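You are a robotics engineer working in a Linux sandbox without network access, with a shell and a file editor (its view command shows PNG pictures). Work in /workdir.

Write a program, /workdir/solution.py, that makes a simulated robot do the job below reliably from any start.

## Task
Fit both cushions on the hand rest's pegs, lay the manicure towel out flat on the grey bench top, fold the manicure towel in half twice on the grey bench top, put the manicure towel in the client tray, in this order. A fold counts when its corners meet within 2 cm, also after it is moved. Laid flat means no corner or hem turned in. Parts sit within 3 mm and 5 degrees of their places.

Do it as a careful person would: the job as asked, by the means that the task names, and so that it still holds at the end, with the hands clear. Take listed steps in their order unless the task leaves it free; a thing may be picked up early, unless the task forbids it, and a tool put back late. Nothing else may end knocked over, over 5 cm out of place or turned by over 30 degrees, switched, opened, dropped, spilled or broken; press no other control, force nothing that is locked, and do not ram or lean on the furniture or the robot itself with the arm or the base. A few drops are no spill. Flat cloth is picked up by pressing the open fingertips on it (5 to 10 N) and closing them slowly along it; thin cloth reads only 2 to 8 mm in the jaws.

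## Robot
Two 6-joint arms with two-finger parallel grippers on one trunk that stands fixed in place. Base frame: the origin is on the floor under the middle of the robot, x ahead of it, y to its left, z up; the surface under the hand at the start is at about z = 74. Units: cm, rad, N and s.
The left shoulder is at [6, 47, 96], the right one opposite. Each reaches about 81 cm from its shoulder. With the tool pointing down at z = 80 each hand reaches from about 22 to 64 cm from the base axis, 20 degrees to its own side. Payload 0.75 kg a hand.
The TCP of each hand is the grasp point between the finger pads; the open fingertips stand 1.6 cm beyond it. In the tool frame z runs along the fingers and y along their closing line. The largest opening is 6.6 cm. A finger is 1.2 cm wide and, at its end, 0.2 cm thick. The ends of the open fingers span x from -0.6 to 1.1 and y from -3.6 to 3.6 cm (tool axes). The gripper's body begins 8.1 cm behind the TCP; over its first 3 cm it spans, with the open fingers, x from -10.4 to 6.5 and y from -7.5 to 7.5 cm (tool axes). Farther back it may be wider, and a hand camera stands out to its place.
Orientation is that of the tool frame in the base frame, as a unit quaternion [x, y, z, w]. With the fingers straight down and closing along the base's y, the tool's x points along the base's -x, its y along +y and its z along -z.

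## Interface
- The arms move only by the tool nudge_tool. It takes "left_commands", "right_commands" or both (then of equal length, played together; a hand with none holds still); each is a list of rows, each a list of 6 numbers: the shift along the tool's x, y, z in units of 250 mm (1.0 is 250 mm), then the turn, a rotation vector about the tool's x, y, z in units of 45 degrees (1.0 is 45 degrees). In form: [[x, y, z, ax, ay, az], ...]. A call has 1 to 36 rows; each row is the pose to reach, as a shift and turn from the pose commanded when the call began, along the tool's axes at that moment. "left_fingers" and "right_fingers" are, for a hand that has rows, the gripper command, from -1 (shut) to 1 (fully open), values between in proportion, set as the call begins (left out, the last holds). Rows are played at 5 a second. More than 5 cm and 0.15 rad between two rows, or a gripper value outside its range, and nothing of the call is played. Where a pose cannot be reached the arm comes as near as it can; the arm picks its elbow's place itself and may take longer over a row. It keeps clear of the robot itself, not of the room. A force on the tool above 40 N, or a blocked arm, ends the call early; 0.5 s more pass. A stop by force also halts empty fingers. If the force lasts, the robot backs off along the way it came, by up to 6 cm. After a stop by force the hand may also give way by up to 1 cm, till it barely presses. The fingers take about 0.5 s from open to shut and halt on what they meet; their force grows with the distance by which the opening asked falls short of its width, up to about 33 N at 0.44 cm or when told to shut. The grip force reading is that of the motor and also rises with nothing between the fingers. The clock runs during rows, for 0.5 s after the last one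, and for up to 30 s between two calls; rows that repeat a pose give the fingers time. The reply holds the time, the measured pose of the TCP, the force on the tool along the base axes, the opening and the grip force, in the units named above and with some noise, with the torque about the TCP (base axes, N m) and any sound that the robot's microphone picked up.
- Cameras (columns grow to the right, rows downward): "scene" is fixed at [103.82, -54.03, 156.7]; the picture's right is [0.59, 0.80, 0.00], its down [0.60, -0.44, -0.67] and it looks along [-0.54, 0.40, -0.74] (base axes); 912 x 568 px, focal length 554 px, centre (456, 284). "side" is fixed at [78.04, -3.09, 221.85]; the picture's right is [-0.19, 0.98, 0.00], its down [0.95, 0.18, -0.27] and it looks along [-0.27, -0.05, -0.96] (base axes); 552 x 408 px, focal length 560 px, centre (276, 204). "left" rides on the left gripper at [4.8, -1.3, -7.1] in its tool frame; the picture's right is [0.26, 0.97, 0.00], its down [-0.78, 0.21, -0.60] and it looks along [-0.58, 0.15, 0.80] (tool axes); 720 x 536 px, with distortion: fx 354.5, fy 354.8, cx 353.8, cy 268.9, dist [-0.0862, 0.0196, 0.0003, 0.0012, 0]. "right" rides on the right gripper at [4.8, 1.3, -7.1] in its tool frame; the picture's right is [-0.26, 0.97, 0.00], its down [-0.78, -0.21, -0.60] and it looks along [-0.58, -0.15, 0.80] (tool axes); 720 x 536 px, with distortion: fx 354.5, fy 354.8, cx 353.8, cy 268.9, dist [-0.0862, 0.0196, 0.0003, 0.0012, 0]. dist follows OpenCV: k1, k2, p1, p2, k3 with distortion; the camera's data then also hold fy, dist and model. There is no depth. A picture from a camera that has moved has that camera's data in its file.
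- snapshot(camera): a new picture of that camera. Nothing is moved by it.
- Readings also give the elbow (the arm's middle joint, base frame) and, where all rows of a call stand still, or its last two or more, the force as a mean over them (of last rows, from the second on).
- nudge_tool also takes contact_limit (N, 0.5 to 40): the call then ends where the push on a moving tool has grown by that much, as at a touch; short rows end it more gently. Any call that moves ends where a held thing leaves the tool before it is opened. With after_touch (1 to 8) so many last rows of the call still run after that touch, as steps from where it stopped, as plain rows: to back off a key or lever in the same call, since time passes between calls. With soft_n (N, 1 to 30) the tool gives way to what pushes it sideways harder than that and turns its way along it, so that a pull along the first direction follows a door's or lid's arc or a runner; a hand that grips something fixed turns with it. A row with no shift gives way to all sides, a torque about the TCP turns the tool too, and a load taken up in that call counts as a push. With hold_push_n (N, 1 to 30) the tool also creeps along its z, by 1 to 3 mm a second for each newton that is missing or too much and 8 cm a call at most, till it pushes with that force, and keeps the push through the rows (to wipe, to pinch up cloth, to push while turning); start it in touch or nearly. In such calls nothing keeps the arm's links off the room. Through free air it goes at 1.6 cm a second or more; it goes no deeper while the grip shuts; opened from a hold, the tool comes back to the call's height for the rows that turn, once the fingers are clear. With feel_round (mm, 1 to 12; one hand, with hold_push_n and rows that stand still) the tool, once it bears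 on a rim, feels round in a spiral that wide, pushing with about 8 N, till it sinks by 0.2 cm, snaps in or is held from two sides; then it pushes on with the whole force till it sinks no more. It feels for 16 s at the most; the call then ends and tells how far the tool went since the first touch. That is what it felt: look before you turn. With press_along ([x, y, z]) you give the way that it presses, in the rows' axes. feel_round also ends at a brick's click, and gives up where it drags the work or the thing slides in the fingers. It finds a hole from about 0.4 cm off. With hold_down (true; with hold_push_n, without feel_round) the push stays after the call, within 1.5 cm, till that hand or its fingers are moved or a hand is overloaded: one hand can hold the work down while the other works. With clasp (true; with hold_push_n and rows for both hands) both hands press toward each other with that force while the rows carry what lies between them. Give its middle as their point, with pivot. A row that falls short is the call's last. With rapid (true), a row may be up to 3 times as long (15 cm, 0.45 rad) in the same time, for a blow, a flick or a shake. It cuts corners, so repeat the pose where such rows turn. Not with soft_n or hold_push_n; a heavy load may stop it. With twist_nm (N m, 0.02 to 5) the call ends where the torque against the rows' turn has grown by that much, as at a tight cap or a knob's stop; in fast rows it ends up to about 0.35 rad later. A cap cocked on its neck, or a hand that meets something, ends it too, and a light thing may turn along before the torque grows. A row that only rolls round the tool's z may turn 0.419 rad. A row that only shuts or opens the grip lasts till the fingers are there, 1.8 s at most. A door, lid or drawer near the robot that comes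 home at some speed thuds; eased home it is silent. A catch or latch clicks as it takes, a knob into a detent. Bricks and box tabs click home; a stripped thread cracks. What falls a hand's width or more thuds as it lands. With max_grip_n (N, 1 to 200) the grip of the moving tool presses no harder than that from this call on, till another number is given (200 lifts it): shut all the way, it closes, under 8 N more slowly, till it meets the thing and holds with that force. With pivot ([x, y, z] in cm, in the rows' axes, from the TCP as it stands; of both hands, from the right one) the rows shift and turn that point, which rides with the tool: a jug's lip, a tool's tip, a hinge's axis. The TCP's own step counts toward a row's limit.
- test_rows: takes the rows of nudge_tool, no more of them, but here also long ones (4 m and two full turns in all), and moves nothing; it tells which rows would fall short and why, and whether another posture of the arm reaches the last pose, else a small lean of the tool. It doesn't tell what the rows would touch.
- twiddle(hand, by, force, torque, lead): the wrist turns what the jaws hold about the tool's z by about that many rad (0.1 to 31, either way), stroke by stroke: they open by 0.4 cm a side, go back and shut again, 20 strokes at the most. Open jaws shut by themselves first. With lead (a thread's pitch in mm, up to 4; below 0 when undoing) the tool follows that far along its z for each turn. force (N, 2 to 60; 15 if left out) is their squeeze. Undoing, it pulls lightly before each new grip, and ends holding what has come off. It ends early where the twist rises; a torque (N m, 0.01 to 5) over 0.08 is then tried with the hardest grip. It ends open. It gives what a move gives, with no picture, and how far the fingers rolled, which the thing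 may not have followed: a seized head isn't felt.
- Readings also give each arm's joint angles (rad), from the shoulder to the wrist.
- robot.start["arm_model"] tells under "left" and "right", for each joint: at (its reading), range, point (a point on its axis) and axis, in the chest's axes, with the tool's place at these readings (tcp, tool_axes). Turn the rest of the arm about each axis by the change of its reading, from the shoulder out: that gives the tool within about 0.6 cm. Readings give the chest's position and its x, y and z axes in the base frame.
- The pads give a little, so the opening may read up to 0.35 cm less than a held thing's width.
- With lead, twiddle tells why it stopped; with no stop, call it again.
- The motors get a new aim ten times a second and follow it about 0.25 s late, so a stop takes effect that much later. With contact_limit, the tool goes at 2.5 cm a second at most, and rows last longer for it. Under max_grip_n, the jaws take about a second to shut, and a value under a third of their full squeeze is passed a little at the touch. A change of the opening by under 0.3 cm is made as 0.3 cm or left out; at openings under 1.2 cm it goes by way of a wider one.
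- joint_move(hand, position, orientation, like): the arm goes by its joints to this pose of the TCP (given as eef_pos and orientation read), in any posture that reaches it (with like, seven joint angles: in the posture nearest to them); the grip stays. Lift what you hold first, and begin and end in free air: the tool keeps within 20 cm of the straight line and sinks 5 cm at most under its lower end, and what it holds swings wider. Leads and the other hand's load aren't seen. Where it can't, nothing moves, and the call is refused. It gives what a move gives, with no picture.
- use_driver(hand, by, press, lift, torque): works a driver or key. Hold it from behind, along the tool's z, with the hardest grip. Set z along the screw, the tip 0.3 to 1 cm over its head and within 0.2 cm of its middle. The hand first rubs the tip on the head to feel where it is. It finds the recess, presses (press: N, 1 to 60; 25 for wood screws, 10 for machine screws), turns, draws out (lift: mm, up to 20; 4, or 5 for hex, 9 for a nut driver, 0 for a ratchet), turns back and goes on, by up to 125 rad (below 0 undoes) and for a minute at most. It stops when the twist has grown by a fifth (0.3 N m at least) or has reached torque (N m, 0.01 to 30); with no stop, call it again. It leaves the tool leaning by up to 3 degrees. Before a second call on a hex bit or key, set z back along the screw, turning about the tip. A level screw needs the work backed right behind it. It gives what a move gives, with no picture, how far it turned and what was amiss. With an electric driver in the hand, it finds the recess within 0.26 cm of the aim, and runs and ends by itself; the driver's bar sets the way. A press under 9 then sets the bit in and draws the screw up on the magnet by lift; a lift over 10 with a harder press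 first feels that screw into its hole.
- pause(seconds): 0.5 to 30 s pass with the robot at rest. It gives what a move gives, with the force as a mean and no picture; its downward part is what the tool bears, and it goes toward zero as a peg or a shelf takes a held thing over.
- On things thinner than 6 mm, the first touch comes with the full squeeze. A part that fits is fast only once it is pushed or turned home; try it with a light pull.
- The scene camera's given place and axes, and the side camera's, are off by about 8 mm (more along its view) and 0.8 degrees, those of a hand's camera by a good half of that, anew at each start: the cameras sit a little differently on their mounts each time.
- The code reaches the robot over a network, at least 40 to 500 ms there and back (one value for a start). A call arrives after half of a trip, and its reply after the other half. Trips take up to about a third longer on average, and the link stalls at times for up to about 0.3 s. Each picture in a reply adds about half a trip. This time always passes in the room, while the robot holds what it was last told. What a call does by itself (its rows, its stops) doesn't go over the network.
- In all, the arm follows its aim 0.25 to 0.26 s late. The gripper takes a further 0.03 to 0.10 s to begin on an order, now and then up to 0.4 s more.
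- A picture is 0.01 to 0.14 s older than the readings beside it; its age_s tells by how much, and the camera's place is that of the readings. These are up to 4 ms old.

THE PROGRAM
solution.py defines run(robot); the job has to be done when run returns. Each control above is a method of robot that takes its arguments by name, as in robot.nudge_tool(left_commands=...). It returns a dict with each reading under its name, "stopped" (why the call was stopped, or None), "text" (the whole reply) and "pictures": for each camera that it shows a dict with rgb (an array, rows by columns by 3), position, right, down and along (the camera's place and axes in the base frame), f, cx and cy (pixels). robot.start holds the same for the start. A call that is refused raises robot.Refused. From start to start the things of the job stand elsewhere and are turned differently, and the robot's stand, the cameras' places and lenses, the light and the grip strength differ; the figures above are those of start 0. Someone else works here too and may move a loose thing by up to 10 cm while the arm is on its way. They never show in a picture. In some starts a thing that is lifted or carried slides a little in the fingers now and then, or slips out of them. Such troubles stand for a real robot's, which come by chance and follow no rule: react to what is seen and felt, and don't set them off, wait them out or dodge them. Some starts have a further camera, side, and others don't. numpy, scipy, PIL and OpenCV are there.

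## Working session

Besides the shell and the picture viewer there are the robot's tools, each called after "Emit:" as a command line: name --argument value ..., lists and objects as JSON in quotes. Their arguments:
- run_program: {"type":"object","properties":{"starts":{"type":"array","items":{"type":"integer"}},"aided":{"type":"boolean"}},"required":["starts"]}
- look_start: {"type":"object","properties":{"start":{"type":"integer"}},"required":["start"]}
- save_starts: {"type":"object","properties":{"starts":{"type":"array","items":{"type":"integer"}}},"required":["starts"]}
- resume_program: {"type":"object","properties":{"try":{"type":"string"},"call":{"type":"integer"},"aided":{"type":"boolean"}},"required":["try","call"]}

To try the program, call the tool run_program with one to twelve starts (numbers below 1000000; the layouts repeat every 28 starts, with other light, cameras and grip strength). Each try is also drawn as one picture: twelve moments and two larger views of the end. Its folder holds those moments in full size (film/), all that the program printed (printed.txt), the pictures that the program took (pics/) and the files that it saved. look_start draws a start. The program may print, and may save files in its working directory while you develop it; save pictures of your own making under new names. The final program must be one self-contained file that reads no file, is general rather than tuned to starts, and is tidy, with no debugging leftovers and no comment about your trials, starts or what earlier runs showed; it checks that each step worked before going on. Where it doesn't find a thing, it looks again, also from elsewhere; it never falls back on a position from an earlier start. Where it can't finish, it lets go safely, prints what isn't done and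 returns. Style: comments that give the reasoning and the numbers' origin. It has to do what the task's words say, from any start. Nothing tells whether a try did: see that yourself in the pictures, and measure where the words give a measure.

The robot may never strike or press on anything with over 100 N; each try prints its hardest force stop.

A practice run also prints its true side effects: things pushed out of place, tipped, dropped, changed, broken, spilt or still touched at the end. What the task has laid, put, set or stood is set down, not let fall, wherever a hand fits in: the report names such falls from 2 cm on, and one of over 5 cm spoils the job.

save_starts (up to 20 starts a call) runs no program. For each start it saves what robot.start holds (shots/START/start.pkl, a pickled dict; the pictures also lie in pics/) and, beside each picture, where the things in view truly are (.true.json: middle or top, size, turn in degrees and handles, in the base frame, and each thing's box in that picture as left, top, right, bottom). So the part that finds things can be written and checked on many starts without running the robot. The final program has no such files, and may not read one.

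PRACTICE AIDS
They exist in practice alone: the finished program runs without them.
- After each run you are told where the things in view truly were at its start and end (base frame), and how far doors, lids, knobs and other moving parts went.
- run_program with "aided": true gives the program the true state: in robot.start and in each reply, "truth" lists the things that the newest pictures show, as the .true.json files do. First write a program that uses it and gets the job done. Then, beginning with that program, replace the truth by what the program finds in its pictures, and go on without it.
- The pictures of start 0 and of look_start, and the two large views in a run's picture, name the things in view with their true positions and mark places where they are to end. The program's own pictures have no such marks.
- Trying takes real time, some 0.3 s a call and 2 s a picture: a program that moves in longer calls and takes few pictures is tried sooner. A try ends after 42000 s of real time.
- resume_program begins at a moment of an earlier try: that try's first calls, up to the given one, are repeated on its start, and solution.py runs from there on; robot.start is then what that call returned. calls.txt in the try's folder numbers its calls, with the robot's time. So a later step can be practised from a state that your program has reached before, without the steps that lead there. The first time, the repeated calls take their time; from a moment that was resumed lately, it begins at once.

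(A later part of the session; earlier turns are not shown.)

```bash
cd /workdir && cat src/50_rig.py src/80_towel.py
```

```text
# ---------------------------------------------------------------- moving and looking

# Spreads of what the readings get wrong.  The tool lies 2 to 6 degrees off, mostly through
# the wrist's joints; the cameras' figures are the given ones.
JOINT_PRIOR = (np.radians([0, 0, 0, 0, 0, 0, 0.7, 0]),
               np.radians([1.2, 0.8, 1.0, 2.5, 2.0, 1.7, 0.6, 0.6]))
HAND_CAMERA_PRIOR = (0, np.array([0.25, 0.25, 0.45, 0.005, 0.005, 0.005]))
FIXED_CAMERA_PRIOR = (0, np.array([0.5, 0.5, 0.9, 0.009, 0.009, 0.009]))
PLACE_PRIOR = np.array([5.0, 5.0, 0.5])
SCALES = (25, 9, 4, 2, 1)   # pixels of misfit still trusted, from coarse to fine


class Rig:
    """The robot in true poses: readings and cameras corrected by what the pictures show."""

    def __init__(self, robot):
        self.robot = robot
        self.arms = {hand: Arm(hand, robot.start) for hand in HANDS}
        self.fixed_cameras = [c for c in robot.start["pictures"] if c not in HANDS]
        self.priors, self.sightings, self.greys = {}, [], {}
        for hand in HANDS:
            self.priors[hand + " joints"] = JOINT_PRIOR
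            self.priors[hand] = HAND_CAMERA_PRIOR
        self.priors.update({camera: FIXED_CAMERA_PRIOR for camera in self.fixed_cameras})
        self.values = {name: mean + 0 * spread for name, (mean, spread) in self.priors.items()}
        self.first_views = [self.view(*item) for item in robot.start["pictures"].items()]

    # -- cameras

    def camera_at(self, view):
        """The names of the values that a view's true pose depends on, and that function."""
        name, given = view.camera, view.given
        if name not in HANDS:
            return [name], lambda values: given @ small_pose(values[name])
        arm = self.arms[name]
        q = arm.joints(given @ arm.mount.inverse())

        def pose(values):
            tool = arm.pose_at(q + arm.joint_errors(q, values[name + " joints"]))
            return tool @ arm.mount @ small_pose(values[name])
        return [name, name + " joints"], pose

    def place_view(self, view):
        view.pose = self.camera_at(view)[1](self.values)
        return view

    def view(self, camera, picture):
        view = View(camera, picture, self.greys.get(camera))
        self.greys[camera] = view.grey
        self.place_view(view)
        if camera in HANDS:
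            view.mark_fingers(self.pose(camera), self.arms[camera].opening)
        return view

    def look(self, camera):
        return self.view(camera, self.robot.snapshot(camera=camera)["pictures"][camera])

    def add_thing(self, name, place):
        self.values[name] = np.array(place, float)
        self.priors[name] = (self.values[name].copy(), PLACE_PRIOR)

    def sighting(self, view, name, shape, points):
        """The fit's term for edge points of a thing that stands on the bench."""
        names, camera = self.camera_at(view)
        whole, outermost = [np.concatenate(shape)], points[hull_distance(points, points) > -0.005]

        def misfit(values, scale):
            in_camera = camera(values).inverse() @ flat_pose(values[name])
            if scale > 8:   # far from the fit, a part's inner edge would mislead it
                return outline_misfit(whole, in_camera, outermost, scale)
            return outline_misfit(shape, in_camera, points, scale)
        return names + [name], misfit

    def refit(self, scales=SCALES):
        robust_fit(self.sightings, self.values, self.priors, scales)

    # -- poses

    def pose(self, hand):
        arm = self.arms[hand]
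        return arm.true_pose(arm.read, self.values[hand + " joints"])

    def tips(self, hand):
        return self.pose(hand).apply(TIP)

    def aim(self, hand):
        """Where a hand's next move begins: where it is, or where it presses toward."""
        arm = self.arms[hand]
        read = arm.pose_at(arm.aim) if arm.pressing else arm.read
        return arm.true_pose(read, self.values[hand + " joints"])

    def gaze(self, hand, target, heading, lean, distance):
        """The tool pose whose camera sees a point in the gap between the open fingers."""
        axes, mount = tool_axes(heading, lean), self.arms[hand].mount
        return Pose(target - axes @ (mount.p + distance * mount.R[:, 2]), axes)

    # -- moves

    def play(self, paths, grips=None, pressing=False, **options):
        """Follow equally long lists of true poses; False if a force stopped it."""
        length = len(next(iter(paths.values())))
        for first in range(0, length, MAX_ROWS):
            call = {hand + "_commands": self.rows(hand, path[first:first + MAX_ROWS])
                    for hand, path in paths.items()}
            reply = self.send(call, grips if first == 0 else None, options)
            if reply["stopped"]:
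                return False
            for hand in paths:
                self.arms[hand].pressing = pressing
        return True

    def rows(self, hand, path):
        """Rows for true poses, each joint led by its friction in the way that it turns."""
        arm, errors = self.arms[hand], self.values[hand + " joints"]
        if not arm.pressing:
            arm.aim = arm.joints(arm.read)
        to_rows = arm.pose_at(arm.aim + arm.lag).inverse()
        rows = []
        for pose in path:
            q = arm.joints(pose)
            q = q - arm.joint_errors(q, errors)
            arm.lag = np.clip(arm.lag + 8 * (q - arm.aim), -FRICTION, FRICTION)
            arm.aim = q
            step = to_rows @ arm.pose_at(q + arm.lag)
            rows.append(np.r_[step.p / 25, rotvec(step.R) / (np.pi / 4)].tolist())
        return rows

    def send(self, call, grips, options):
        for hand, opening in (grips or {}).items():
            call[hand + "_fingers"] = float(np.clip(2 * opening / MAX_OPENING - 1, -1, 1))
        try:
            reply = self.robot.nudge_tool(**call, **options)
        except self.robot.Refused as refusal:
            raise Failed(f"a move was refused: {refusal}") from refusal
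        for arm in self.arms.values():
            arm.update(reply)
            if reply["stopped"] and arm.name + "_commands" in call:
                # A stop sets the command to where the tool is.
                arm.pressing, arm.lag = False, np.zeros(6)
        return reply

    def hold(self, hands, rows, grips=None, **options):
        """Keep the command as it is for some rows, to let fingers or cloth come to rest."""
        return self.send({hand + "_commands": [[0.0] * 6] * rows for hand in hands}, grips, options)

    def grip(self, hand, opening, **options):
        self.hold([hand], 2, {hand: opening}, **options)

    def paths(self, routes, speed):
        """Rows along each hand's list of poses, in step, starting and ending gently."""
        routes = {hand: [self.aim(hand)] + list(route) for hand, route in routes.items()}
        legs = np.max([[max(norm(b.p - a.p) / min(speed, ROW_SHIFT),
                            norm(rotvec(a.R.T @ b.R)) / ROW_TURN, 1e-3)
                        for a, b in zip(route, route[1:])] for route in routes.values()], axis=0)
        ends = np.r_[0, np.cumsum(legs)]
        count = int(np.ceil(ends[-1])) + 2 * (ends[-1] > 2)
        pace = np.minimum(np.minimum(np.arange(1, count + 1), np.arange(count, 0, -1)) / 3, 1)
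        marks = np.interp(ends[-1] * np.cumsum(pace) / pace.sum(), ends, np.arange(len(ends)))
        index = np.minimum(marks.astype(int), len(legs) - 1)
        return {hand: [route[i].towards(route[i + 1], mark - i) for i, mark in zip(index, marks)]
                for hand, route in routes.items()}

    def follow(self, routes, speed=ROW_SHIFT, **options):
        """Straight lines through lists of poses, at `speed` cm a row."""
        if not self.play(self.paths(routes, speed), **options):
            raise Failed("a move was stopped by a force")

    def move(self, hand, *poses, **options):
        self.follow({hand: poses}, **options)

    def travel(self, goals, **options):
        """Through free air, turning the way that the joints' ranges allow."""
        routes = {}
        for hand, goal in goals.items():
            arm, start = self.arms[hand], self.aim(hand)
            q0, q1 = arm.joints(start), arm.joints(goal)
            routes[hand] = []
            for share in np.linspace(0, 1, 7)[1:]:
                by_joints = arm.pose_at(q0 + share * (q1 - q0))
                straight = Pose(start.p + share * (goal.p - start.p), by_joints.R)
                routes[hand].append(straight if arm.ease(straight) > 0 else by_joints)
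        self.follow(routes, **options)

    def settle(self, hand, pose, within=0.1):
        """Go to a pose in free air and take out what friction leaves of the way.

        The height may be three times as far off: the shoulder has the most friction.
        """
        for _ in range(6):
            if norm((self.pose(hand).p - pose.p) / [1, 1, 3]) < within:
                return
            self.move(hand, pose, speed=1.5)

    def rise(self, hands, height, **options):
        """Straight up until the fingertips are at least this high over the bench."""
        lifts = {hand: BENCH_Z + height - self.aim(hand).apply(TIP)[2] for hand in hands}
        routes = {hand: [self.aim(hand).shifted(lift * UP)]
                  for hand, lift in lifts.items() if lift > 0.3}
        if routes:
            self.follow(routes, **options)

    def park(self, hands=HANDS):
        """Out of the way on the hand's own side, open, above everything on the bench."""
        self.rise(hands, 14)
        self.travel({hand: tip_pose([30, 36 * side(hand), BENCH_Z + 24], tool_axes(0))
                     for hand in hands}, grips={hand: MAX_OPENING for hand in hands})


def side(hand):
    return 1 if hand == "left" else -1


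def other(hand):
    return "right" if hand == "left" else "left"


def bearing(rig, hand, point):
    """The heading from a hand's shoulder to a point."""
    return angle_of(np.asarray(point)[:2] - rig.arms[hand].shoulder[:2])


def hand_points(opening):
    """Points on the fingers and on the underside of the gripper's body (given), tool frame."""
    points = [grid(np.linspace(-10.4, 6.5, 8), np.linspace(-7.5, 7.5, 7), [-8.1])]
    for z in np.linspace(1.6, -6.5, 7):
        back = 1.6 - z      # the taper of the fingertips, carried on
        outer = opening / 2 + 0.18 + 0.43 * back
        points.append(grid([-0.14 - 0.34 * back, 0.86 + 0.2 * back], [-outer, outer], [z]))
    return np.concatenate(points)


def clearance(pose, opening, obstacles):
    """The least distance from a hand to boxes, each given by its place, half sizes and height."""
    points = pose.apply(hand_points(opening))
    return min([10.0] + [box_distance(flat_pose(place).inverse().apply(points), [*half, height]).min()
                         for place, half, height in obstacles])


# ---------------------------------------------------------------- handling cloth

PRESS = 8.0         # N on the open fingertips; the task gives 5 to 10
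CLOTH_IN_JAWS = 0.08    # shut on nothing the jaws read about 0, on one layer 0.16


def reach_pose(rig, hand, point, heading=None, lean=0.0):
    """Fingertips at a point, as near to the wanted turn as the arm holds with ease.

    Where the arm needs more reach, the tool leans away from its shoulder.
    """
    arm, outward = rig.arms[hand], bearing(rig, hand, point)
    wanted = tool_axes(outward if heading is None else heading, lean)
    poses = [tip_pose(point, about_z(outward) @ about_y(-tilt) @ about_z(-outward) @ wanted)
             for tilt in np.radians(np.arange(0, 90, 3))]
    return next((pose for pose in poses if arm.ease(pose) > 0.6), max(poses, key=arm.ease))


def level_pose(rig, hand, point, heading, lean=0.1, opening=4.0, obstacles=(), period=np.pi):
    """Fingertips at a point with the closing line level, turned as near as may be to a heading."""
    arm, outward = rig.arms[hand], bearing(rig, hand, point)
    best = (-np.inf, None)
    for turn in np.radians(np.arange(-110, 111, 5)):
        off = abs(wrap(outward + turn - heading, period))
        for tilt in np.radians(np.arange(-20, 56, 5)):
            score = -1.2 * off - abs(tilt - lean) - 0.1 * abs(turn)
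            if score < best[0]:
                continue
            pose = tip_pose(point, tool_axes(outward + turn, tilt))
            ease = min(arm.ease(pose), arm.ease(pose.shifted(4 * UP)))
            score -= 2 * max(0.7 - ease, 0) + 9 * (ease < 0)
            if score > best[0]:
                score -= 1.5 * max(1.0 - clearance(pose, opening, obstacles), 0)
                best = max(best, (score, pose), key=lambda option: option[0])
    if arm.ease(best[1]) < 0:
        raise Failed("the towel is out of reach")
    return best[1]


def pinch(rig, hand, pose, opening):
    """Press the open fingertips on the cloth where a pose puts them, and shut them slowly."""
    rig.settle(hand, pose.shifted(1.5 * UP), 0.25)
    rig.move(hand, pose.shifted(0.1 * UP), speed=0.6)
    press = {"hold_push_n": PRESS, "press_along": (pose.R.T @ -UP).tolist()}
    rig.hold([hand], 6, **press)
    log("  pressed", rig.tips(hand) - pose.apply(TIP), rig.arms[hand].force)  # DEBUG
    rig.hold([hand], 8, {hand: 0}, max_grip_n=33, **press)
    log("  shut", rig.tips(hand) - pose.apply(TIP), rig.arms[hand].force, rig.arms[hand].opening)  # DEBUG
    # The push leaves the command under the bench, so this lift mostly takes that back.
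    rig.move(hand, rig.pose(hand).shifted(3 * UP), speed=1.0)
    log("  up", rig.tips(hand) - pose.apply(TIP), rig.arms[hand].opening)  # DEBUG


def towel_edge(view, height=0.2):
    """The towel's outline in a view as places on the bench, but for where a hand hides it."""
    tint = cv2.GaussianBlur(view.rgb @ np.float32(TINTS["towel"]), (0, 0), 0.7)
    edge = [np.zeros((0, 2))]
    for contour in view.contours("towel"):
        points, outward = snap_to_edge(contour, tint)
        # A contact shadow is dark only for some pixels, a finger for many.
        true = np.max([sample(view.brightness, points + k * outward) for k in (5, 12)], 0) > DARK
        true &= sample(view.fingers, points + 3 * outward) == 0
        true &= ((contour > 4) & (contour < view.size - 5)).all(1)
        if true.sum() > 20:
            edge.append(view.on_plane(points[true], height))
    edge = np.concatenate(edge)
    return edge[((edge > SEARCH_AREA[0] - 5) & (edge < SEARCH_AREA[1] + 5)).all(1)]


def find_tip(points, near, outward, within):
    """The outline's farthest point in a direction near a place, and the way that it points."""
    points = points[norm(points - near) < within]
    if len(points) < 20:
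        raise Failed("the towel's tip is not where it should be")
    tip = points[np.argmax(points @ direction(outward))]
    flanks = points[np.abs(norm(points - tip) - 3.5) < 1.0] - tip
    if len(flanks) < 2:
        return tip, outward
    turns = wrap(np.arctan2(-flanks[:, 1], -flanks[:, 0]) - outward)
    return tip, outward + (turns.min() + turns.max()) / 2
```

```bash
cd /workdir && for r in $(ls runs | sed -n '43,64p'); do echo "== $r $(grep -hE '^[A-Z,]+=' runs/$r/solution.py 2>/dev/null | grep -v -E 'BLOB|^HANDS|^OFF|^LEVEL|^LOOKS' | tail -1 | cut -c1-100)"; grep -hE "shut|^RES|^DIST|^L " runs/$r/log.txt | cut -c1-170; done; ls runs/064_start5
```

```text
== 019_start5 
== 020_start5 
  shut [0.34 0.12 0.61] [-8.7 -6.6 10.7] 0.0
== 021_start5 
  shut [0.16 0.03 0.61] [-11.  -10.2  10.3] 0.0
  shut [0.67 0.4  0.61] [-10.1  -7.5   9.9] 0.22
== 022_start5 
  shut [ 0.27 -0.49  0.3 ] [-5.6  3.7 12.3] 0.31
  shut [0.34 0.2  0.46] [-3.4 -1.7 14. ] 0.35
  shut [0.46 0.21 0.5 ] [ 2.4  0.8 13.1] 0.79
== 023_start5 
  shut [0.57 0.59 0.77] [-7.3 -7.8 14.8] 0.33
  shut [ 0.55 -0.46  0.7 ] [-2.2  5.5 12.6] 0.0
  shut [0.48 0.3  0.66] [-4.7 -4.  12.1] 0.44
== 024_start5 
== 025_start5 
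  shut [ 0.56 -0.33  0.33] [-0.3 -0.3 11.2] 0.88
  shut [0.34 0.27 0.37] [-3.5 -1.  13.2] 0.48
== 026_start5 
  shut [ 0.56 -0.33  0.33] [-0.3 -0.3 11.2] 0.88
  shut [0.57 0.31 0.4 ] [-1.8 -1.6 13.7] 0.44
== 027_start5 
  shut [ 0.56 -0.33  0.33] [-0.3 -0.3 11.2] 0.88
  shut [0.34 0.27 0.37] [-3.5 -1.  13.2] 0.48
L 10.18428428600653
  shut [0.81 0.45 0.83] [-2.6 -3.4 13.4] 0.33
  shut [ 0.88 -0.2   0.8 ] [-1.1  5.9 11.5] 0.0
  shut [ 0.62 -0.48  0.88] [-2.8  7.  11.6] 0.13
  shut [ 0.48 -0.7   0.87] [-4.2  9.5 11.9] 0.0
L 20.189184275986833
== 028_start5 
== 029_start5 
== 030_start5 
== 031_start5 
== 032_start5 
== 033_start5 
== 034_start5 
  shut [0.55, 0.92] [0.33, 0.33] [array([35.04, -6.64, 74.65]), array([46.13, -5.5 , 74.49])]
L 18.29589818535642 [1.03 3.57 2.65 2.71 2.68 2.84]
DIST [3.71 3.32 2.36 3.58 1.03 5.06]
== 035_start5 
== 036_start5 
DIST [1.79 2.89 2.16 3.18 1.62 3.15]
== 037_start5 
  shut [0.26, 0.29] [0.26, 0.24] [array([44.18, 11.68, 74.31]), array([ 44.64, -23.85,  74.39])]
L 11.428963149732212 [ 1.51  2.4  38.91 39.6  40.29 38.23]
DIST [ 0.62  3.35 37.44 39.64 40.23 36.85]
  shut [0.0, 1.45] [0.0, 0.73] [array([28.35, -3.41, 78.75]), array([43.03, -4.17, 74.48])]
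L 17.327214806839976 [4.54 5.39 5.35 4.85 1.22 1.38]
DIST [6.33 5.25 7.03 4.5  1.92 1.58]
== 038_start5 
== 039_start5 
== 040_start5 
calls.txt
cp_322.pkl
cp_333.pkl
cp_360.pkl
cp_363.pkl
cp_369.pkl
cp_374.pkl
cp_377.pkl
cp_381.pkl
film
film.png
log.txt
looks.pkl
pics
printed.txt
solution.py
times.txt
```

```bash
cd /workdir && cat dev/x.py dev/t2.py dev/t5.py; cat crop.sh z.sh; sed -n 1,45p dev/ld.py
```

```text
def grab_tip(rig,hand,near,outward,depth=1.4,op=3.5,hd=None):
    rig.rise([hand],10)
    h=bearing(rig,hand,near)
    rig.travel({hand:rig.gaze(hand,at_height(near,0),h,0.1,24)},grips={hand:6.6})
    tip,out=find_tip(towel_edge(rig.look(hand)),near,outward,8)
    log('tip',tip,np.degrees(out))
    pose=level_pose(rig,hand,at_height(tip-depth*direction(out),0),out if hd is None else hd,0.1,op,[rest_obstacle(rig)])
    log('pose',np.degrees(angle_of(pose.R[:,1]))-90,np.degrees(np.arccos(-pose.R[2,2])))
    rig.travel({hand:pose.shifted(4*UP)},grips={hand:op})
    pinch(rig,hand,pose,op); rig.look(hand)
    return tip
def run_two(rig,goals,speed=2):
    rig.follow({h:[g[h] for g in goals] for h in HANDS},speed=speed)
def shake(rig,hands,by,n=3):
    P={h:rig.pose(h) for h in hands}
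    rig.play({h:[P[h].shifted(np.array(by)*k) for k in [1,1,-1,-1]*n+[0,0,0]] for h in hands},rapid=True)
def both(rig,x,yc,h,d,hd=None,lean=.2): return {k:reach_pose(rig,k,at_height((x,yc+side(k)*d/2),h),hd,lean) for k in HANDS}
def overview(rig,hand,near,yc):
    rig.park([other(hand)]); rig.rise([hand],14)
    hd=side(hand)*np.radians(-15)
    pose=reach_pose(rig,hand,at_height((near+0,yc+side(hand)*10),42),hd,0.1)
    rig.travel({hand:pose},grips={hand:6.6}); return rig.look(hand)
def pinch_at(rig,hand,xy,hd,op=4,lean=.1):
    pose=level_pose(rig,hand,at_height(xy,0),hd,lean,op,[rest_obstacle(rig)])
    log('pose',hand,np.degrees(angle_of(pose.R[:,1]))-90,np.degrees(np.arccos(-pose.R[2,2])))
    rig.travel({hand:pose.shifted(4*UP)},grips={hand:op}); pinch(rig,hand,pose,op); return pose
def see_tip(rig,hand,near,outward):
    rig.rise([hand],10); h=bearing(rig,hand,near)
    rig.travel({hand:rig.gaze(hand,at_height(near,0),h,0.15,24)},grips={hand:6.6})
    tip,out=find_tip(towel_edge(rig.look(hand)),near,outward,8); log('tip',tip,np.degrees(out)); return tip,out
OFF=np.array([.7,.25])
def unpinch(rig,hands,op=4.5,press=5):
    for h in hands:
        p=rig.pose(h); low=p.shifted((BENCH_Z+0.3-rig.tips(h)[2])*UP)
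        rig.move(h,low,speed=.6)
        pr={"hold_push_n":press,"press_along":(p.R.T@-UP).tolist()}
        rig.hold([h],5,**pr)
        rig.hold([h],6,{h:op},**pr)
        log(' unpinch',h,rig.tips(h),rig.arms[h].opening,rig.arms[h].force)
        rig.move(h,rig.pose(h).shifted(4*UP),speed=1.0)
def pinch_tip(rig,hand,near,outward,tries=((2.4,3.2),(3.0,4.0),(3.8,5.0)),hd=None):
    for depth,op in tries:
        near,outward=see_tip(rig,hand,near,outward)
        pose=pinch_at(rig,hand,near-depth*direction(outward),outward if hd is None else hd,op)
        if rig.arms[hand].opening>CLOTH_IN_JAWS: return pose
    raise Failed('missed')
def fold_x(rig,near,far,L,n,yc,op=4.0,tag=''):
    P={}
    for h,pt,hd,ln in (('right',far,0,.1),('left',near,0,.45)):
        P[h]=pinch_at(rig,h,pt,hd,op,ln)
    tw(rig,tag+'pinched')
    T={h:rig.tips(h)[:2] for h in HANDS}; d=norm(far-near); c=(far+near)/2; psi0=angle_of(far-near)
    H={h:angle_of(P[h].R[:,1])-np.pi/2-psi0 for h in HANDS}
    def B(c,hh,psi):
        return {h:reach_pose(rig,h,at_height(np.array(c)-side(h)*d/2*direction(psi),hh),H[h]+psi,.45 if h=='left' else 0) for h in HANDS}
    run_two(rig,[B(c,5,psi0),B(c,L+4,psi0)],1.5); rig.hold(HANDS,3); tw(rig,tag+'hang')
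    e=np.array([n+L+10,yc])
    run_two(rig,[B(c+(e-c)*s,L+4,psi0+(-np.pi/2-psi0)*s) for s in np.linspace(0,1,7)[1:]],2); rig.hold(HANDS,5); tw(rig,tag+'turned')
    Q=lambda x,hh: B((x,yc),hh,-np.pi/2)
    run_two(rig,[Q(n+L+10,L+1.5),Q(n+L-4,L-3),Q(n+1,1.5)],2.5); run_two(rig,[Q(n,.6)],1); tw(rig,tag+'laid')
    rig.hold(HANDS,4,{h:3 for h in HANDS}); rig.rise(HANDS,10,speed=1.5); rig.park(); c=tw(rig,tag+'folded'); rig.look('side')
    return c
def grab_tip(rig,hand,near,outward):
    rig.rise([hand],10)
    h=bearing(rig,hand,near)
    rig.travel({hand:rig.gaze(hand,at_height(near,0),h,0.1,26)},grips={hand:6.6})
    tip,out=find_tip(towel_edge(rig.look(hand)),near,outward,15)
    log('tip',tip,np.degrees(out))
    hd=h+wrap(out-h,np.pi)
    pose=reach_pose(rig,hand,at_height(tip-2.2*direction(out),0),hd,0.15)
    rig.travel({hand:pose.shifted(5*UP)},grips={hand:4.5}); rig.look(hand)
    pinch(rig,hand,pose,4.5); rig.look(hand)
    return tip
def trail(rig,hand,a,b):
    rig.rise([hand],14)
    rig.travel({hand:reach_pose(rig,hand,at_height(a,48))}); rig.hold([hand],5); tw(rig,'hang')
    rig.move(hand,*[reach_pose(rig,hand,at_height(a+(b-a)*s,48-46*s)) for s in np.linspace(0,1,8)[1:]],speed=2.5)
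    return tw(rig,'trailed')
@guarded
def run(robot):
    rig,_=restore(robot,BLOB); x0=29
    c=tw(rig,'start'); mid=np.array(things(rig,'manicure towel')[0]['centre'][:2])
    pose=reach_pose(rig,'left',at_height(mid,0.5))
    rig.travel({'left':pose.shifted(10*UP)})
    rig.move('left',pose,speed=1.0); log('in heap',rig.tips('left'),rig.arms['left'].force)
    rig.grip('left',0,max_grip_n=33); log('jaws',rig.arms['left'].opening)
    a,b=np.array([x0+11,-12.]),np.array([x0+11,36.])
    for k in range(3):
        trail(rig,'left',a,b)
        pts=towel_edge(rig.look('scene')); tip=pts[np.argmin(pts[:,1])]; d=norm(tip-rig.tips('left')[:2]); log('d',d,tip)
        if d>39: break
        rig.grip('left',4); rig.rise(['left'],10)
        grab_tip(rig,'left',tip,-np.pi/2)
    grab_tip(rig,'right',tip,-np.pi/2); tw(rig,'both')
    checkpoint(rig,'diag')
    d=norm((rig.tips('left')-rig.tips('right'))[:2]); log('span',d); yc=-3
    def both(x,h,d): return {hd:reach_pose(rig,hd,at_height((x,yc+side(hd)*d/2),h),lean=0.2) for hd in HANDS}
    rig.rise(HANDS,26,speed=2); rig.travel(both(x0+26,26,d),speed=2); rig.hold(HANDS,5); tw(rig,'M hang')
    st=[both(x0+26-22*s,22-20*s,d) for s in np.linspace(0,1,5)]
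    rig.follow({h:[p[h] for p in st] for h in HANDS},speed=2); tw(rig,'M laid'); rig.look('side')
    checkpoint(rig,'M')
@guarded
def run(robot):
    rig,_=restore(robot,BLOB); x0=29.7; yc=-5.5
    rig.grip('right',3); rig.rise(['right'],14)
    tray=find_tray(rig); slide_tray(rig,tray,3.5); c=tw(rig,'right free')
    pinch_tip(rig,'right',c[1,:2]+OFF,0); tw(rig,'adjacent')
    d=norm(rig.tips('left')-rig.tips('right')); log('span',d); d=34.2
    B=lambda x,hh: {h:reach_pose(rig,h,at_height((x,yc+side(h)*d/2),hh),-side(h)*np.pi/4,.1) for h in HANDS}
    rig.rise(HANDS,15,speed=2); run_two(rig,[B(45,36)]); tw(rig,'sheet'); shake(rig,HANDS,[3,0,0],2); tw(rig,'shaken')
    n=x0+4
    run_two(rig,[B(n+30,30)]); rig.hold(HANDS,3); run_two(rig,[B(n+29,27),B(n+20,23),B(n+1,1.5)],3.2); run_two(rig,[B(n,.5)],1); tw(rig,'laid')
    unpinch(rig,HANDS); rig.rise(HANDS,10,speed=1.5); rig.park(); tw(rig,'free'); rig.look('side')
#!/bin/bash
# crop.sh RUN cols first last : scene pictures cropped round the towel, others scaled
cd /workdir; python3 - "$@" <<'P'
import sys,glob,os,cv2,numpy as np
run,cols=sys.argv[1],int(sys.argv[2]); a=int(sys.argv[3]) if len(sys.argv)>3 else 1; b=int(sys.argv[4]) if len(sys.argv)>4 else 99
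fs=sorted((f for f in glob.glob(f'runs/{run}/pics/*.png') if '/000_' not in f),key=lambda f:int(os.path.basename(f).split('_')[0]))[a-1:b]
W=1500//cols; H=W*3//4; out=[]
for f in fs:
    im=cv2.imread(f)
    if 'scene' in f or 'side' in f:
        l=np.log(cv2.GaussianBlur(im,(0,0),2).astype(float)+6); m=((l[...,0]-l[...,1])>.13)&((l[...,2]+l[...,0]-2*l[...,1])>.35)
        n,lab,st,_=cv2.connectedComponentsWithStats(m.astype(np.uint8))
        if n>1:
            x,y,w,h,_=st[1+st[1:,4].argmax()]; w2=int(max(w,h*4/3)*1.3+30); cx,cy=x+w/2,y+h/2
            im=cv2.getRectSubPix(im,(w2,w2*3//4),(float(cx),float(cy)))
    im=cv2.resize(im,(W,H),interpolation=cv2.INTER_CUBIC); cv2.putText(im,os.path.basename(f)[:-4],(4,16),0,.55,(0,255,255),1); out.append(im)
out+=[np.zeros_like(out[0])]*(-len(out)%cols)
cv2.imwrite('v/a.png',np.vstack([np.hstack(out[i:i+cols]) for i in range(0,len(out),cols)]))
P
#!/bin/bash
# z.sh RUN cols x0 y0 x1 y1 : crops of the hand pictures, brightened
cd /workdir; python3 - "$@" <<'P'
import sys,glob,os,cv2,numpy as np
run,cols=sys.argv[1],int(sys.argv[2]); x0,y0,x1,y1=map(int,sys.argv[3:7])
fs=sorted((f for f in glob.glob(f'runs/{run}/pics/*.png') if '/000_' not in f and ('left' in f or 'right' in f)),key=lambda f:int(os.path.basename(f).split('_')[0]))
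if len(sys.argv)>7: fs=fs[int(sys.argv[7])-1:int(sys.argv[8])]
W=1500//cols; H=W*(y1-y0)//(x1-x0); out=[]
for f in fs:
    im=cv2.imread(f)[y0:y1,x0:x1]; im=(255*(im/255.)**.6).astype(np.uint8)
    im=cv2.resize(im,(W,H),interpolation=cv2.INTER_CUBIC); cv2.putText(im,os.path.basename(f)[:-4],(4,16),0,.55,(0,255,255),1); out.append(im)
out+=[np.zeros_like(out[0])]*(-len(out)%cols)
cv2.imwrite('v/a.png',np.vstack([np.hstack(out[i:i+cols]) for i in range(0,len(out),cols)]))
P
import sys,pickle,glob,json,os,time
for _f in sorted(glob.glob('/workdir/src/[1-9]*.py')): exec(compile(open(_f).read(),_f,'exec'))
np.set_printoptions(precision=2,suppress=True,linewidth=200)
from mont import montage
def load(f):
    p=json.load(open(f[:-4]+'.json')); p['rgb']=cv2.imread(f)[...,::-1].copy(); return p
def start(s): return pickle.load(open(f'/workdir/shots/{s}/start.pkl','rb'))
def truth(s):
    T=[]
    for f in glob.glob(f'/workdir/shots/{s}/pics/*.true.json'):
        for t in json.load(open(f))['things']:
            t.pop('box',None)
            if t not in T: T.append(t)
    return T
def bgr(v,g=1): return np.clip(v.rgb*g,0,255).astype(np.uint8)[...,::-1].copy()
def dots(im,u,c,r=1):
    for x in np.atleast_2d(u): 
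        if np.all(abs(x)<1e4): cv2.circle(im,tuple(np.round(x).astype(int)),r,c,-1)

def load_run(run,cp='cal'):
    st=pickle.load(open(f'{run}/cp_{cp}.pkl','rb')); rig=Rig.__new__(Rig)
    rig.values=st['values']; rig.greys=st['greys']; rig.fixed_cameras=st['fixed']; rig.priors={}; rig.sightings=[]; rig.arms={}
    rig.__dict__.update(st['more'])
    for h,d in st['arms'].items():
        a=Arm.__new__(Arm); a.__dict__.update({k:(Pose(*v[1:]) if isinstance(v,tuple) and len(v) and isinstance(v[0],str) else v) for k,v in d.items()}); rig.arms[h]=a
    L=pickle.load(open(f'{run}/looks.pkl','rb'))
    fs=sorted((f for f in glob.glob(f'{run}/pics/*.png') if '/000_' not in f),key=lambda f:int(os.path.basename(f).split('_')[0]))
    for l,f in zip(L,fs[-len(L):]): l['file']=f
    return rig,L
def log(*a): pass
def draw(im,view,shape,pose,c):
    for part in shape:
        h=cv2.convexHull((lambda l:(l[:,:2]/np.maximum(l[:,2:],.5)))((view.pose.inverse()@pose).apply(part)).astype(np.float32))[:,0]
        h=np.concatenate([np.linspace(a,b,12) for a,b in zip(h,np.roll(h,-1,0))])
        u=view.distort(h)*view.focal+view.centre
        cv2.polylines(im,[np.round(u*8).astype(np.int32)],True,c,1,cv2.LINE_AA,3)

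def vw(l):
    v=View(l['camera'],load(l['file']),l['grey']); v.pose=Pose(*l['pose'])
    if l['camera'] in HANDS: v.mark_fingers(Pose(*l['hands'][l['camera']]),l['opening'][l['camera']])
    return v
def lift(p,h): return np.c_[p,np.full(len(p),74+h)]
def show(ims,cols,W=1500,f='/workdir/v/a.png'):
    w=W//cols; h=w*ims[0].shape[0]//ims[0].shape[1]; o=[cv2.resize(i,(w,h),interpolation=cv2.INTER_AREA) for i in ims]; o+=[o[0]*0]*(-len(o)%cols)
    cv2.imwrite(f,np.vstack([np.hstack(o[i:i+cols]) for i in range(0,len(o),cols)]))
```

```bash
cd /workdir && for d in runs/04[2-9]_* runs/05*_* runs/06*_*; do r=$(basename $d); echo "== $r $(tail -n +1300 $d/solution.py | grep -E '^[A-Z_,]+ ?=' | grep -v -E 'BLOB|^HANDS|^OFF|^LEVEL|^LOOKS|^_' | tail -1 | cut -c1-80)"; grep -hE "shut|^RES|^DIST|^L " $d/log.txt | cut -c1-150; done
```

```text
== 042_start5 
  shut [0.92, 0.29] [0.26, 0.24] [0.42 0.13]
L 12.005504722911311 [ 1.14  3.34 38.91 39.28 39.36 38.92] span 35.40014124265608 35.92217617764425 36.38354429091271
DIST [ 0.55  1.01 38.6  38.7  38.81 38.5 ]
  shut [0.62, 1.39] [0.62, 1.03] [0.43 0.45]
L 18.86356889805326 [6.75 5.29 1.36 2.47 4.93 7.35] span 11.100000000000001 10.970915915692164 11.12471004775882
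DIST [8.05 5.95 1.37 1.33 6.83 7.23]
== 043_start5 
  shut [0.33, 1.8] [0.33, 1.1] [-0.06  0.43]
L 19.558138892461685 [11.02 10.3   0.86  2.11 10.17 11.23] span 10.099999999999994 9.603081655046612 10.742078986997726
DIST [13.13 11.75  2.29  3.1  10.04 14.81]
== 044_start5 
  shut [0.95] [0.33] [-0.41]
== 045_start5 
  shut [1.32] [1.1] [-0.4]
== 046_start5 
== 047_start5 
== 048_start5 
== 049_start5 
== 050_start5 
== 051_start5 OP,DY,XF,F,SOFT=4.5,0,44.0,8,12
L 19.686880305481722 [4.34 5.24 1.83 3.64 5.12 5.64] span 10.600000000000001 10.710645565824706 10.727123087479232
RES 4.5 0 44.0 8 12 err [-0.02 -0.09  0.47  0.09] [ 0.04 -0.    0.6   0.21] jaws ([0.46, 0.26], [0.42, 0.24]) [0.4, 0.24] drawn [ 13.2 -22.2 -22.3  13
== 052_start5 OP,DY,XF,F,SOFT=4.5,0.45,44.0,8,12
L 19.045583840672634 [9.04 7.73 1.71 2.69 8.08 9.12] span 10.600000000000001 10.937022110667934 10.814320734892197
RES 4.5 0.45 44.0 8 12 err [0.2  0.24 0.47 0.46] [0.06 0.08 0.61 0.38] jaws ([0.48, 1.3], [0.4, 0.97]) [0.37, 0.86] drawn [ 13.5 -22.  -21.4  13.4] ha
== 053_start5 OP,DY,XF,F,SOFT=4.5,-0.45,44.0,8,12
L 19.77116217838099 [ 5.94 10.65  6.2   2.98  7.98 10.18] span 10.600000000000001 10.510079472215871 10.609676530672223
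RES 4.5 -0.45 44.0 8 12 err [-0.12 -0.03  0.51  0.43] [0.04 0.02 0.61 0.03] jaws ([0.26, 0.24], [0.22, 0.22]) [0.22, 0.22] drawn [ 12.9 -22.2 -22.3  1
== 054_start5 OP,DY,XF,F,SOFT=5.15,-0.1,44.4,8,12
L 17.697425946044604 [3.35 2.71 0.46 4.23 2.74 3.74] span 11.0 10.60040906583956 10.752683419153199
RES 5.15 -0.1 44.4 8 12 err [-0.12 -0.08  0.5   0.56] [ 0.02 -0.05  0.59  0.47] jaws ([0.46, 0.99], [0.37, 0.37]) [0.37, 0.35] drawn [ 12.8 -22.1 -22.
DIST [3.28 1.71 1.27 2.18 1.76 3.81]
RES laid [3.28 1.71 1.27 2.18 1.76 3.81] [[44.1, 5.4, 74.5], [43.0, 4.8, 74.3], [44.3, 3.7, 74.1], [46.4, 3.1, 74.1]]
== 055_start5 OP,DY,XF,F,SOFT=5.15,-0.1,44.4,16,33
L 18.005455328409596 [3.27 2.72 0.33 4.13 2.98 3.45] span 11.0 10.612531472324818 10.812434830861537
RES 5.15 -0.1 44.4 16 33 err [-0.03 -0.02  0.48  0.3 ] [ 0.01 -0.    0.59  0.42] jaws ([0.33, 0.37], [0.33, 0.37]) [0.26, 0.35] drawn [ 12.7 -22.  -22
DIST [3.42 1.15 1.36 1.17 2.44 2.11]
RES laid [3.42 1.15 1.36 1.17 2.44 2.11] [[44.4, 5.9, 74.7], [45.4, 5.0, 74.5], [45.8, 4.0, 74.1], [46.5, 3.2, 74.6]]
== 056_start5 OP,DY,XF,F,SOFT=6.6,-0.1,44.4,8,12
L 19.252539507740536 [10.48  5.92  3.82  3.42  9.43  7.13] span 11.0 10.961207987375474 11.045694209443202
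RES 6.6 -0.1 44.4 8 12 err [-0.01 -0.01  0.51  0.3 ] [0.04 0.05 0.59 0.31] jaws ([0.35, 1.25], [0.33, 1.06]) [0.31, 1.01] drawn [ 12.3 -21.9 -22.1  12
== 057_start5 TRIALS=[('left','diag',2.2,6.0),('right','diag',3.0,4.0),('left','end',3.0,4.0,3
RES left diag 2.2 6.0 0 8 err [-0.07 -0.01  0.17  0.31] jaws ([0.31], [0.26]) 0.26 before [ 0.5 -0.1  0.2] held [1.26 1.48 0.96] [1.36 1.28 1.26] afte
RES right diag 3.0 4.0 0 8 err [ 0.   -0.01  0.47  0.2 ] jaws ([0.26], [0.24]) 0.24 before [ 0.8 -0.2  0.6] held [ 3.73 -3.96 -7.18] [ 2.03 -2.46  0.6
RES left end 3.0 4.0 3 8 err [ 0.22 -0.11  0.26 -2.9 ] jaws ([0.77], [0.77]) 0.24 before [ 0.2 -0.5  0. ] held [0.4  0.28 1.27] [0.2  0.18 2.07] after
RES right end 3.0 4.0 3 8 err [0.2  0.19 0.48 3.02] jaws ([0.22], [0.22]) 0.22 before [2.1 1.3 0.9] held [ 2.52 -3.66 -7.08] [2.82 0.44 1.52] after [1
== 058_start5 
DIST [ 0.46  0.97 39.   39.2  39.31 38.9 ]
== 059_start5 RH,LH=(135,25),(-75,34)
== 060_start5 RH,LH=(135,25),(-75,34)
L 33.88198446312337 [ 1.96  0.84 34.52 33.   34.84 32.68] [-8.5   0.16]
== 061_start5 OP,IN,BIAS=4.0,3.0,3
RES [0.55 2.59 2.06 3.46 3.16 2.33]
RES [ 0.45  3.31 25.59 27.12 27.29 25.44]
== 062_start5 OP,OUT,BIAS,SHIFT=3.2,.7,2,1.6
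== 063_start5 OP,OUT,LL,DEPTH,BACK,DYL=3.2,.2,22,2.4,2.1,.7
== 064_start5 OP,PUSH=3.6,2.6
L 21.064825710441454 [ 4.46 13.98  9.49  4.38  8.48 12.13] span 11.329657822633651 11.259815947108368 11.731348834566834
DIST [ 6.63 12.96 10.56  4.66 10.34 11.49]
RES [ 6.63 12.96 10.56  4.66 10.34 11.49]
```

```bash
cd /workdir && ls runs/055_start5/pics | tr '\n' ' '; ./crop.sh 055_start5 5; grep -E "corners" runs/055_start5/log.txt | cut -c1-250
```

```text
376_scene.json 376_scene.png 401_scene.json 401_scene.png 407_scene.json 407_scene.png 411_scene.json 411_scene.png 414_scene.json 414_scene.png 419_scene.json 419_scene.png 420_side.json 420_side.png pinched n 346 corners [[44.6, 12.7, 74.5], [44.2, -22.0, 74.1], [44.8, -22.0, 74.8], [45.5, 11.4, 74.3]] open 0.45 top 76.1 jaws [0.33, 0.37] tips [33.43 -4.39 74.58] [44.4  -4.52 74.46]
hang n 352 corners [[44.2, -2.9, 79.9], [44.1, -3.2, 79.8], [44.8, -5.8, 80.2], [46.6, -2.6, 82.1]] open 0.08 top 99.7 jaws [0.26, 0.35] tips [33.51 -4.32 98.51] [44.32 -4.22 98.28]
start n 356 corners [[42.7, 13.2, 75.1], [43.9, 13.9, 75.0], [44.7, 11.3, 75.2], [45.8, 13.8, 77.9]] open 0.08 top 94.7 jaws [0.22, 0.35] tips [33.41 12.04 93.72] [44.5  11.81 93.6 ]
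laid n 359 corners [[43.0, 5.3, 74.7], [44.1, 4.6, 74.5], [44.7, 3.6, 74.1], [45.4, 3.0, 74.6]] open 0.25 top 76.9 jaws [0.24, 0.42] tips [ 33.77 -13.98  75.  ] [ 44.28 -13.47  75.35]
fold 2 n 364 corners [[44.4, 5.9, 74.7], [45.4, 5.0, 74.5], [45.8, 4.0, 74.1], [46.5, 3.2, 74.6]] open 0.27 top 76.5 jaws [6.53, 6.6] tips [29.95 35.89 98.12] [ 30.04 -36.06  98.43]
```

View /workdir/v/a.png

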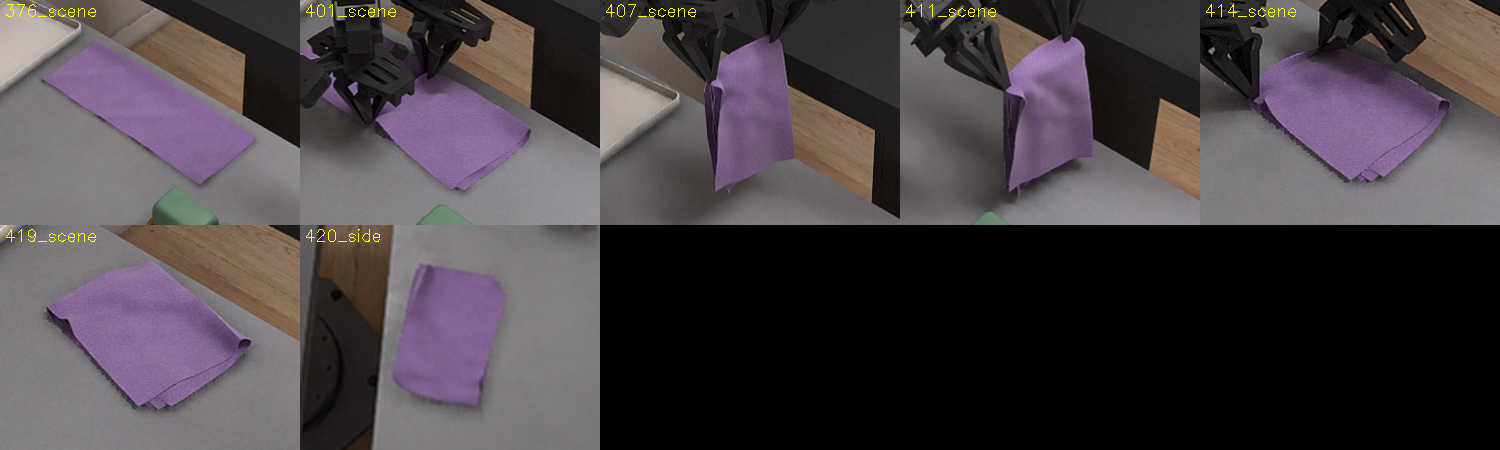

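```bash
cd /workdir && grep -hE "corners" runs/042_start5/log.txt | cut -c1-135; echo; for r in 051 052 053 054 056; do echo $r; grep -hE "corners" runs/${r}_start5/log.txt | cut -c1-150; done; for r in 044 045 046 047 048 049 050; do echo $r; cut -c1-190 runs/${r}_start5/log.txt | head -8; done
```

```text
start n 282 corners [[30.0, 12.8, 74.9], [30.1, -25.0, 74.7], [57.4, -26.1, 74.7], [57.3, 13.3, 74.2]] open 0.98 top 75.1 jaws [0.0, 0.
pressed n 304 corners [[30.1, 12.9, 74.9], [30.6, -25.3, 74.8], [57.6, -26.1, 74.8], [57.3, 13.2, 74.2]] open 0.98 top 75.1 jaws [4.99,
pinched n 307 corners [[31.9, 13.3, 74.8], [33.1, -26.0, 75.0], [56.1, -26.3, 74.7], [55.2, 13.3, 74.2]] open 0.88 top 76.0 jaws [0.26,
hang n 311 corners [[42.5, 13.1, 79.9], [42.7, -25.8, 80.5], [46.0, -26.1, 80.1], [43.6, 13.1, 79.6]] open 0.08 top 93.8 jaws [0.26, 0.
start n 315 corners [[50.6, 14.4, 75.0], [50.8, -24.5, 75.7], [54.2, -24.8, 75.3], [51.7, 14.4, 74.8]] open 0.07 top 89.0 jaws [0.26, 0
laid n 318 corners [[43.6, 14.9, 74.4], [44.0, -24.4, 74.1], [44.7, -24.7, 74.8], [44.1, 14.8, 74.6]] open 0.48 top 76.0 jaws [0.26, 0.
fold 1 n 322 corners [[44.4, 14.7, 74.4], [44.6, -23.9, 74.1], [45.3, -24.1, 74.8], [44.9, 14.6, 74.6]] open 0.51 top 75.5 jaws [6.6, 6
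pressed n 344 corners [[43.8, 15.2, 74.4], [44.8, -23.6, 74.1], [45.5, -23.8, 74.7], [44.2, 15.2, 74.6]] open 0.51 top 75.5 jaws [4.99,
pinched n 347 corners [[43.3, 13.6, 74.4], [45.5, -21.5, 74.1], [46.3, -21.6, 74.7], [43.7, 13.6, 74.6]] open 0.45 top 76.4 jaws [0.62,
hang n 351 corners [[40.4, -2.5, 78.3], [39.6, -3.6, 78.2], [44.5, -4.8, 79.8], [46.2, -4.0, 81.4]] open 0.07 top 99.7 jaws [0.31, 0.99
start n 355 corners [[39.7, 11.8, 74.1], [39.2, 11.3, 74.1], [45.1, 10.2, 75.2], [46.3, 12.0, 76.9]] open 0.07 top 94.9 jaws [0.31, 0.9
laid n 358 corners [[37.2, 5.6, 75.1], [37.8, 4.8, 74.1], [43.5, 2.8, 74.1], [44.4, 3.0, 74.2]] open 0.27 top 77.2 jaws [0.31, 0.99] ti
fold 2 n 362 corners [[38.3, 6.8, 75.1], [38.8, 6.0, 74.1], [44.2, 3.5, 74.1], [45.5, 3.3, 74.3]] open 0.29 top 77.2 jaws [6.6, 6.6] ti

051
pinched n 345 corners [[44.4, 13.2, 74.4], [43.7, -22.2, 74.1], [44.3, -22.3, 74.8], [44.8, 13.1, 74.6]] open 0.46 top 76.0 jaws [0.42, 0.24] tips [33
hang n 351 corners [[40.1, -3.8, 77.9], [39.5, -5.5, 77.6], [44.2, -6.2, 79.8], [43.7, -2.6, 80.0]] open 0.08 top 99.6 jaws [0.4, 0.24] tips [33.38 -4
052
pinched n 339 corners [[44.8, 13.5, 74.5], [43.8, -22.0, 74.1], [44.9, -21.4, 74.8], [45.3, 13.4, 74.6]] open 0.46 top 75.8 jaws [0.4, 0.97] tips [33.
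hang n 345 corners [[38.3, -2.7, 76.9], [38.3, -4.4, 76.7], [45.3, -5.5, 79.8], [45.9, -3.7, 81.7]] open 0.07 top 99.5 jaws [0.37, 0.86] tips [33.36 -
053
pinched n 345 corners [[44.1, 12.9, 74.5], [43.5, -22.2, 74.1], [44.1, -22.3, 74.8], [44.6, 12.8, 74.6]] open 0.47 top 76.1 jaws [0.22, 0.22] tips [33
hang n 351 corners [[39.3, -1.6, 77.3], [35.0, -5.9, 76.1], [44.8, -6.6, 80.2], [44.1, -3.7, 80.1]] open 0.09 top 99.6 jaws [0.22, 0.22] tips [33.31 -
054
pinched n 342 corners [[44.4, 12.8, 74.4], [44.5, -22.1, 74.1], [45.1, -22.2, 74.8], [45.4, 11.6, 74.3]] open 0.45 top 76.1 jaws [0.37, 0.37] tips [33
hang n 348 corners [[44.5, -3.0, 79.7], [44.1, -3.2, 79.6], [45.3, -5.6, 80.0], [46.7, -2.2, 82.1]] open 0.07 top 99.4 jaws [0.37, 0.35] tips [33.4  -
start n 352 corners [[43.4, 14.0, 74.9], [43.2, 13.8, 74.8], [44.3, 11.2, 75.0], [46.4, 13.6, 77.9]] open 0.08 top 94.9 jaws [0.37, 0.35] tips [33.39 
laid n 355 corners [[42.6, 4.8, 74.5], [41.6, 4.1, 74.3], [43.0, 3.1, 74.1], [45.2, 2.7, 74.1]] open 0.25 top 76.8 jaws [0.42, 0.42] tips [ 33.74 -14.
fold 2 n 360 corners [[44.1, 5.4, 74.5], [43.0, 4.8, 74.3], [44.3, 3.7, 74.1], [46.4, 3.1, 74.1]] open 0.28 top 76.5 jaws [6.6, 6.56] tips [29.83 35.9
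056
pinched n 346 corners [[43.5, 12.3, 74.4], [43.0, -21.9, 74.1], [43.4, -22.1, 74.9], [44.0, 12.0, 74.4]] open 0.44 top 76.8 jaws [0.33, 1.06] tips [33
hang n 352 corners [[34.4, -4.8, 77.0], [38.2, -4.6, 77.3], [43.2, -5.9, 80.2], [43.6, -2.8, 81.6]] open 0.11 top 100.3 jaws [0.31, 1.01] tips [33.41 
044
1.9360286462673724
  press right [0.28 0.28 0.88] [0.01 0.01 0.5 ] [-0.14 -0.07  0.53] [ 0.13 -0.05  0.5 ] [-0.07 -0.08  0.5 ] first -1.4 level -0.4 roll -0.3 2 [-8.5 -6.1 14.2]
4 4.0 [ 41.44 -22.36  74.49] [-2.  -1.4 14.2]
3 2.88 [ 41.46 -22.36  74.49] [-2.2 -2.  15.1]
2 2.02 [ 41.47 -22.37  74.5 ] [-2.7 -1.4 13.4]
1.3 1.34 [ 41.55 -22.38  74.47] [-2.1 -2.7 13.7]
  shut [0.95] [0.33] [-0.41]
[ 41.63 -22.38  74.51]
045
0.24688456829771346
  press right [0.45 0.35 1.57] [-0.08 -0.11  0.54] [-0.13 -0.15  0.59] [-0.04  0.16  0.52] [-0.09  0.02  0.51] first -1.5 level -0.6 roll -0.5 3 [-13.3 -14.   13.7]
pressed n 335 corners [[44.4, 14.7, 74.4], [44.5, -23.9, 74.1], [45.3, -24.1, 74.8], [44.9, 14.6, 74.6]] open 0.51 top 75.5 jaws [6.6, 5.96] tips [29.83 36.07 98.19] [43.91 -4.68 74.51]
4 3.96 [44.05 -4.72 74.49] [-1.4 -1.1 14.3]
3 3.01 [44.07 -4.71 74.48] [-2.8 -1.7 13.4]
2.2 2.11 [44.1  -4.72 74.5 ] [-0.2 -1.7  3.8]
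1.5 1.43 [44.12 -4.71 74.53] [2.  1.7 1.8]
  shut [1.32] [1.1] [-0.4]
046
-4.7 3.7 x 43.5 (array([ 0.03, -0.11,  0.51]), np.float64(-0.27556745951008726)) 3.74 jaws 0.4 0.4 0.37
-12.1 3.7 x 44.0 (array([0.22, 0.2 , 0.5 ]), np.float64(-0.6786287486693972)) 3.67 jaws 1.78 0.99 0.26
-18.4 3.7 x 45.3 (array([0.13, 0.15, 0.46]), np.float64(-0.5762979336522199)) 3.67 jaws 2.2 0.44 0.29
Traceback (most recent call last):
  File "solution.py", line 1323, in g
    try: f(robot)
         ~^^^^^^^
  File "solution.py", line 1422, in run
047
left 4.5 4.0 x 43.8 [ 0.06  0.    0.45 -0.07]
right -13.5 4.0 x 43.8 [ 0.05 -0.02  0.48 -0.64]
  jaws ([1.21, 3.04], [0.35, 0.31])
  up [0.37, 0.33]
undone n 355 corners [[44.5, 12.3, 74.5], [44.3, -27.1, 74.1], [46.7, -24.4, 74.9], [44.6, 12.0, 74.6]] open 0.5 top 75.7 jaws [4.99, 5.04] tips [43.68  4.94 77.05] [ 44.14 -15.49  77.35]
smoothed n 374 corners [[44.3, 12.7, 74.5], [44.0, -26.9, 74.1], [46.1, -25.4, 74.7], [44.3, 13.3, 74.7]] open 0.51 top 75.8 jaws [6.6, 6.6] tips [40.07 11.29 78.65] [ 40.3  -24.31  78.71]
[ 0.63  2.65 39.6  38.74 38.14 40.21]
left 4.95 4.0 x 43.5 [ 0.09 -0.01  0.44  0.15]
048
left [ 0.13 -0.03  0.45  0.4 ]
right [ 0.25  0.23  0.5  -0.32]
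  jaws ([1.21, 1.32], [0.44, 0.26])
[array([42.86,  3.5 , 74.77]), array([ 42.98, -12.48,  74.78])]
left [ 0.01 -0.02  0.46  0.25]
right [ 0.29  0.09  0.46 -0.55]
  jaws ([2.27, 3.01], [1.01, 0.97])
  up [1.03, 0.26]
049
[-0.01  0.06  0.53 -0.64]
0.0
[44.17 -4.92 74.5 ]
Traceback (most recent call last):
  File "solution.py", line 1323, in g
    try: f(robot)
         ~^^^^^^^
  File "solution.py", line 1429, in run
050
[ 0.03 -0.03  0.52 -0.51]
([0.26], [0.24])
[44.37 -4.47 74.54]
[44.34 -4.38 75.66]
[41.67 -4.52 74.48]
exposed n 344 corners [[45.8, 12.9, 74.6], [45.6, -21.6, 74.1], [46.5, -21.5, 74.8], [46.9, 10.1, 74.2]] open 0.48 top 76.8 jaws [6.6, 3.04] tips [29.77 36.09 98.25] [44.57 -4.11 79.45]
[ 3.03  1.14 34.5  31.61 34.41 31.73]
```

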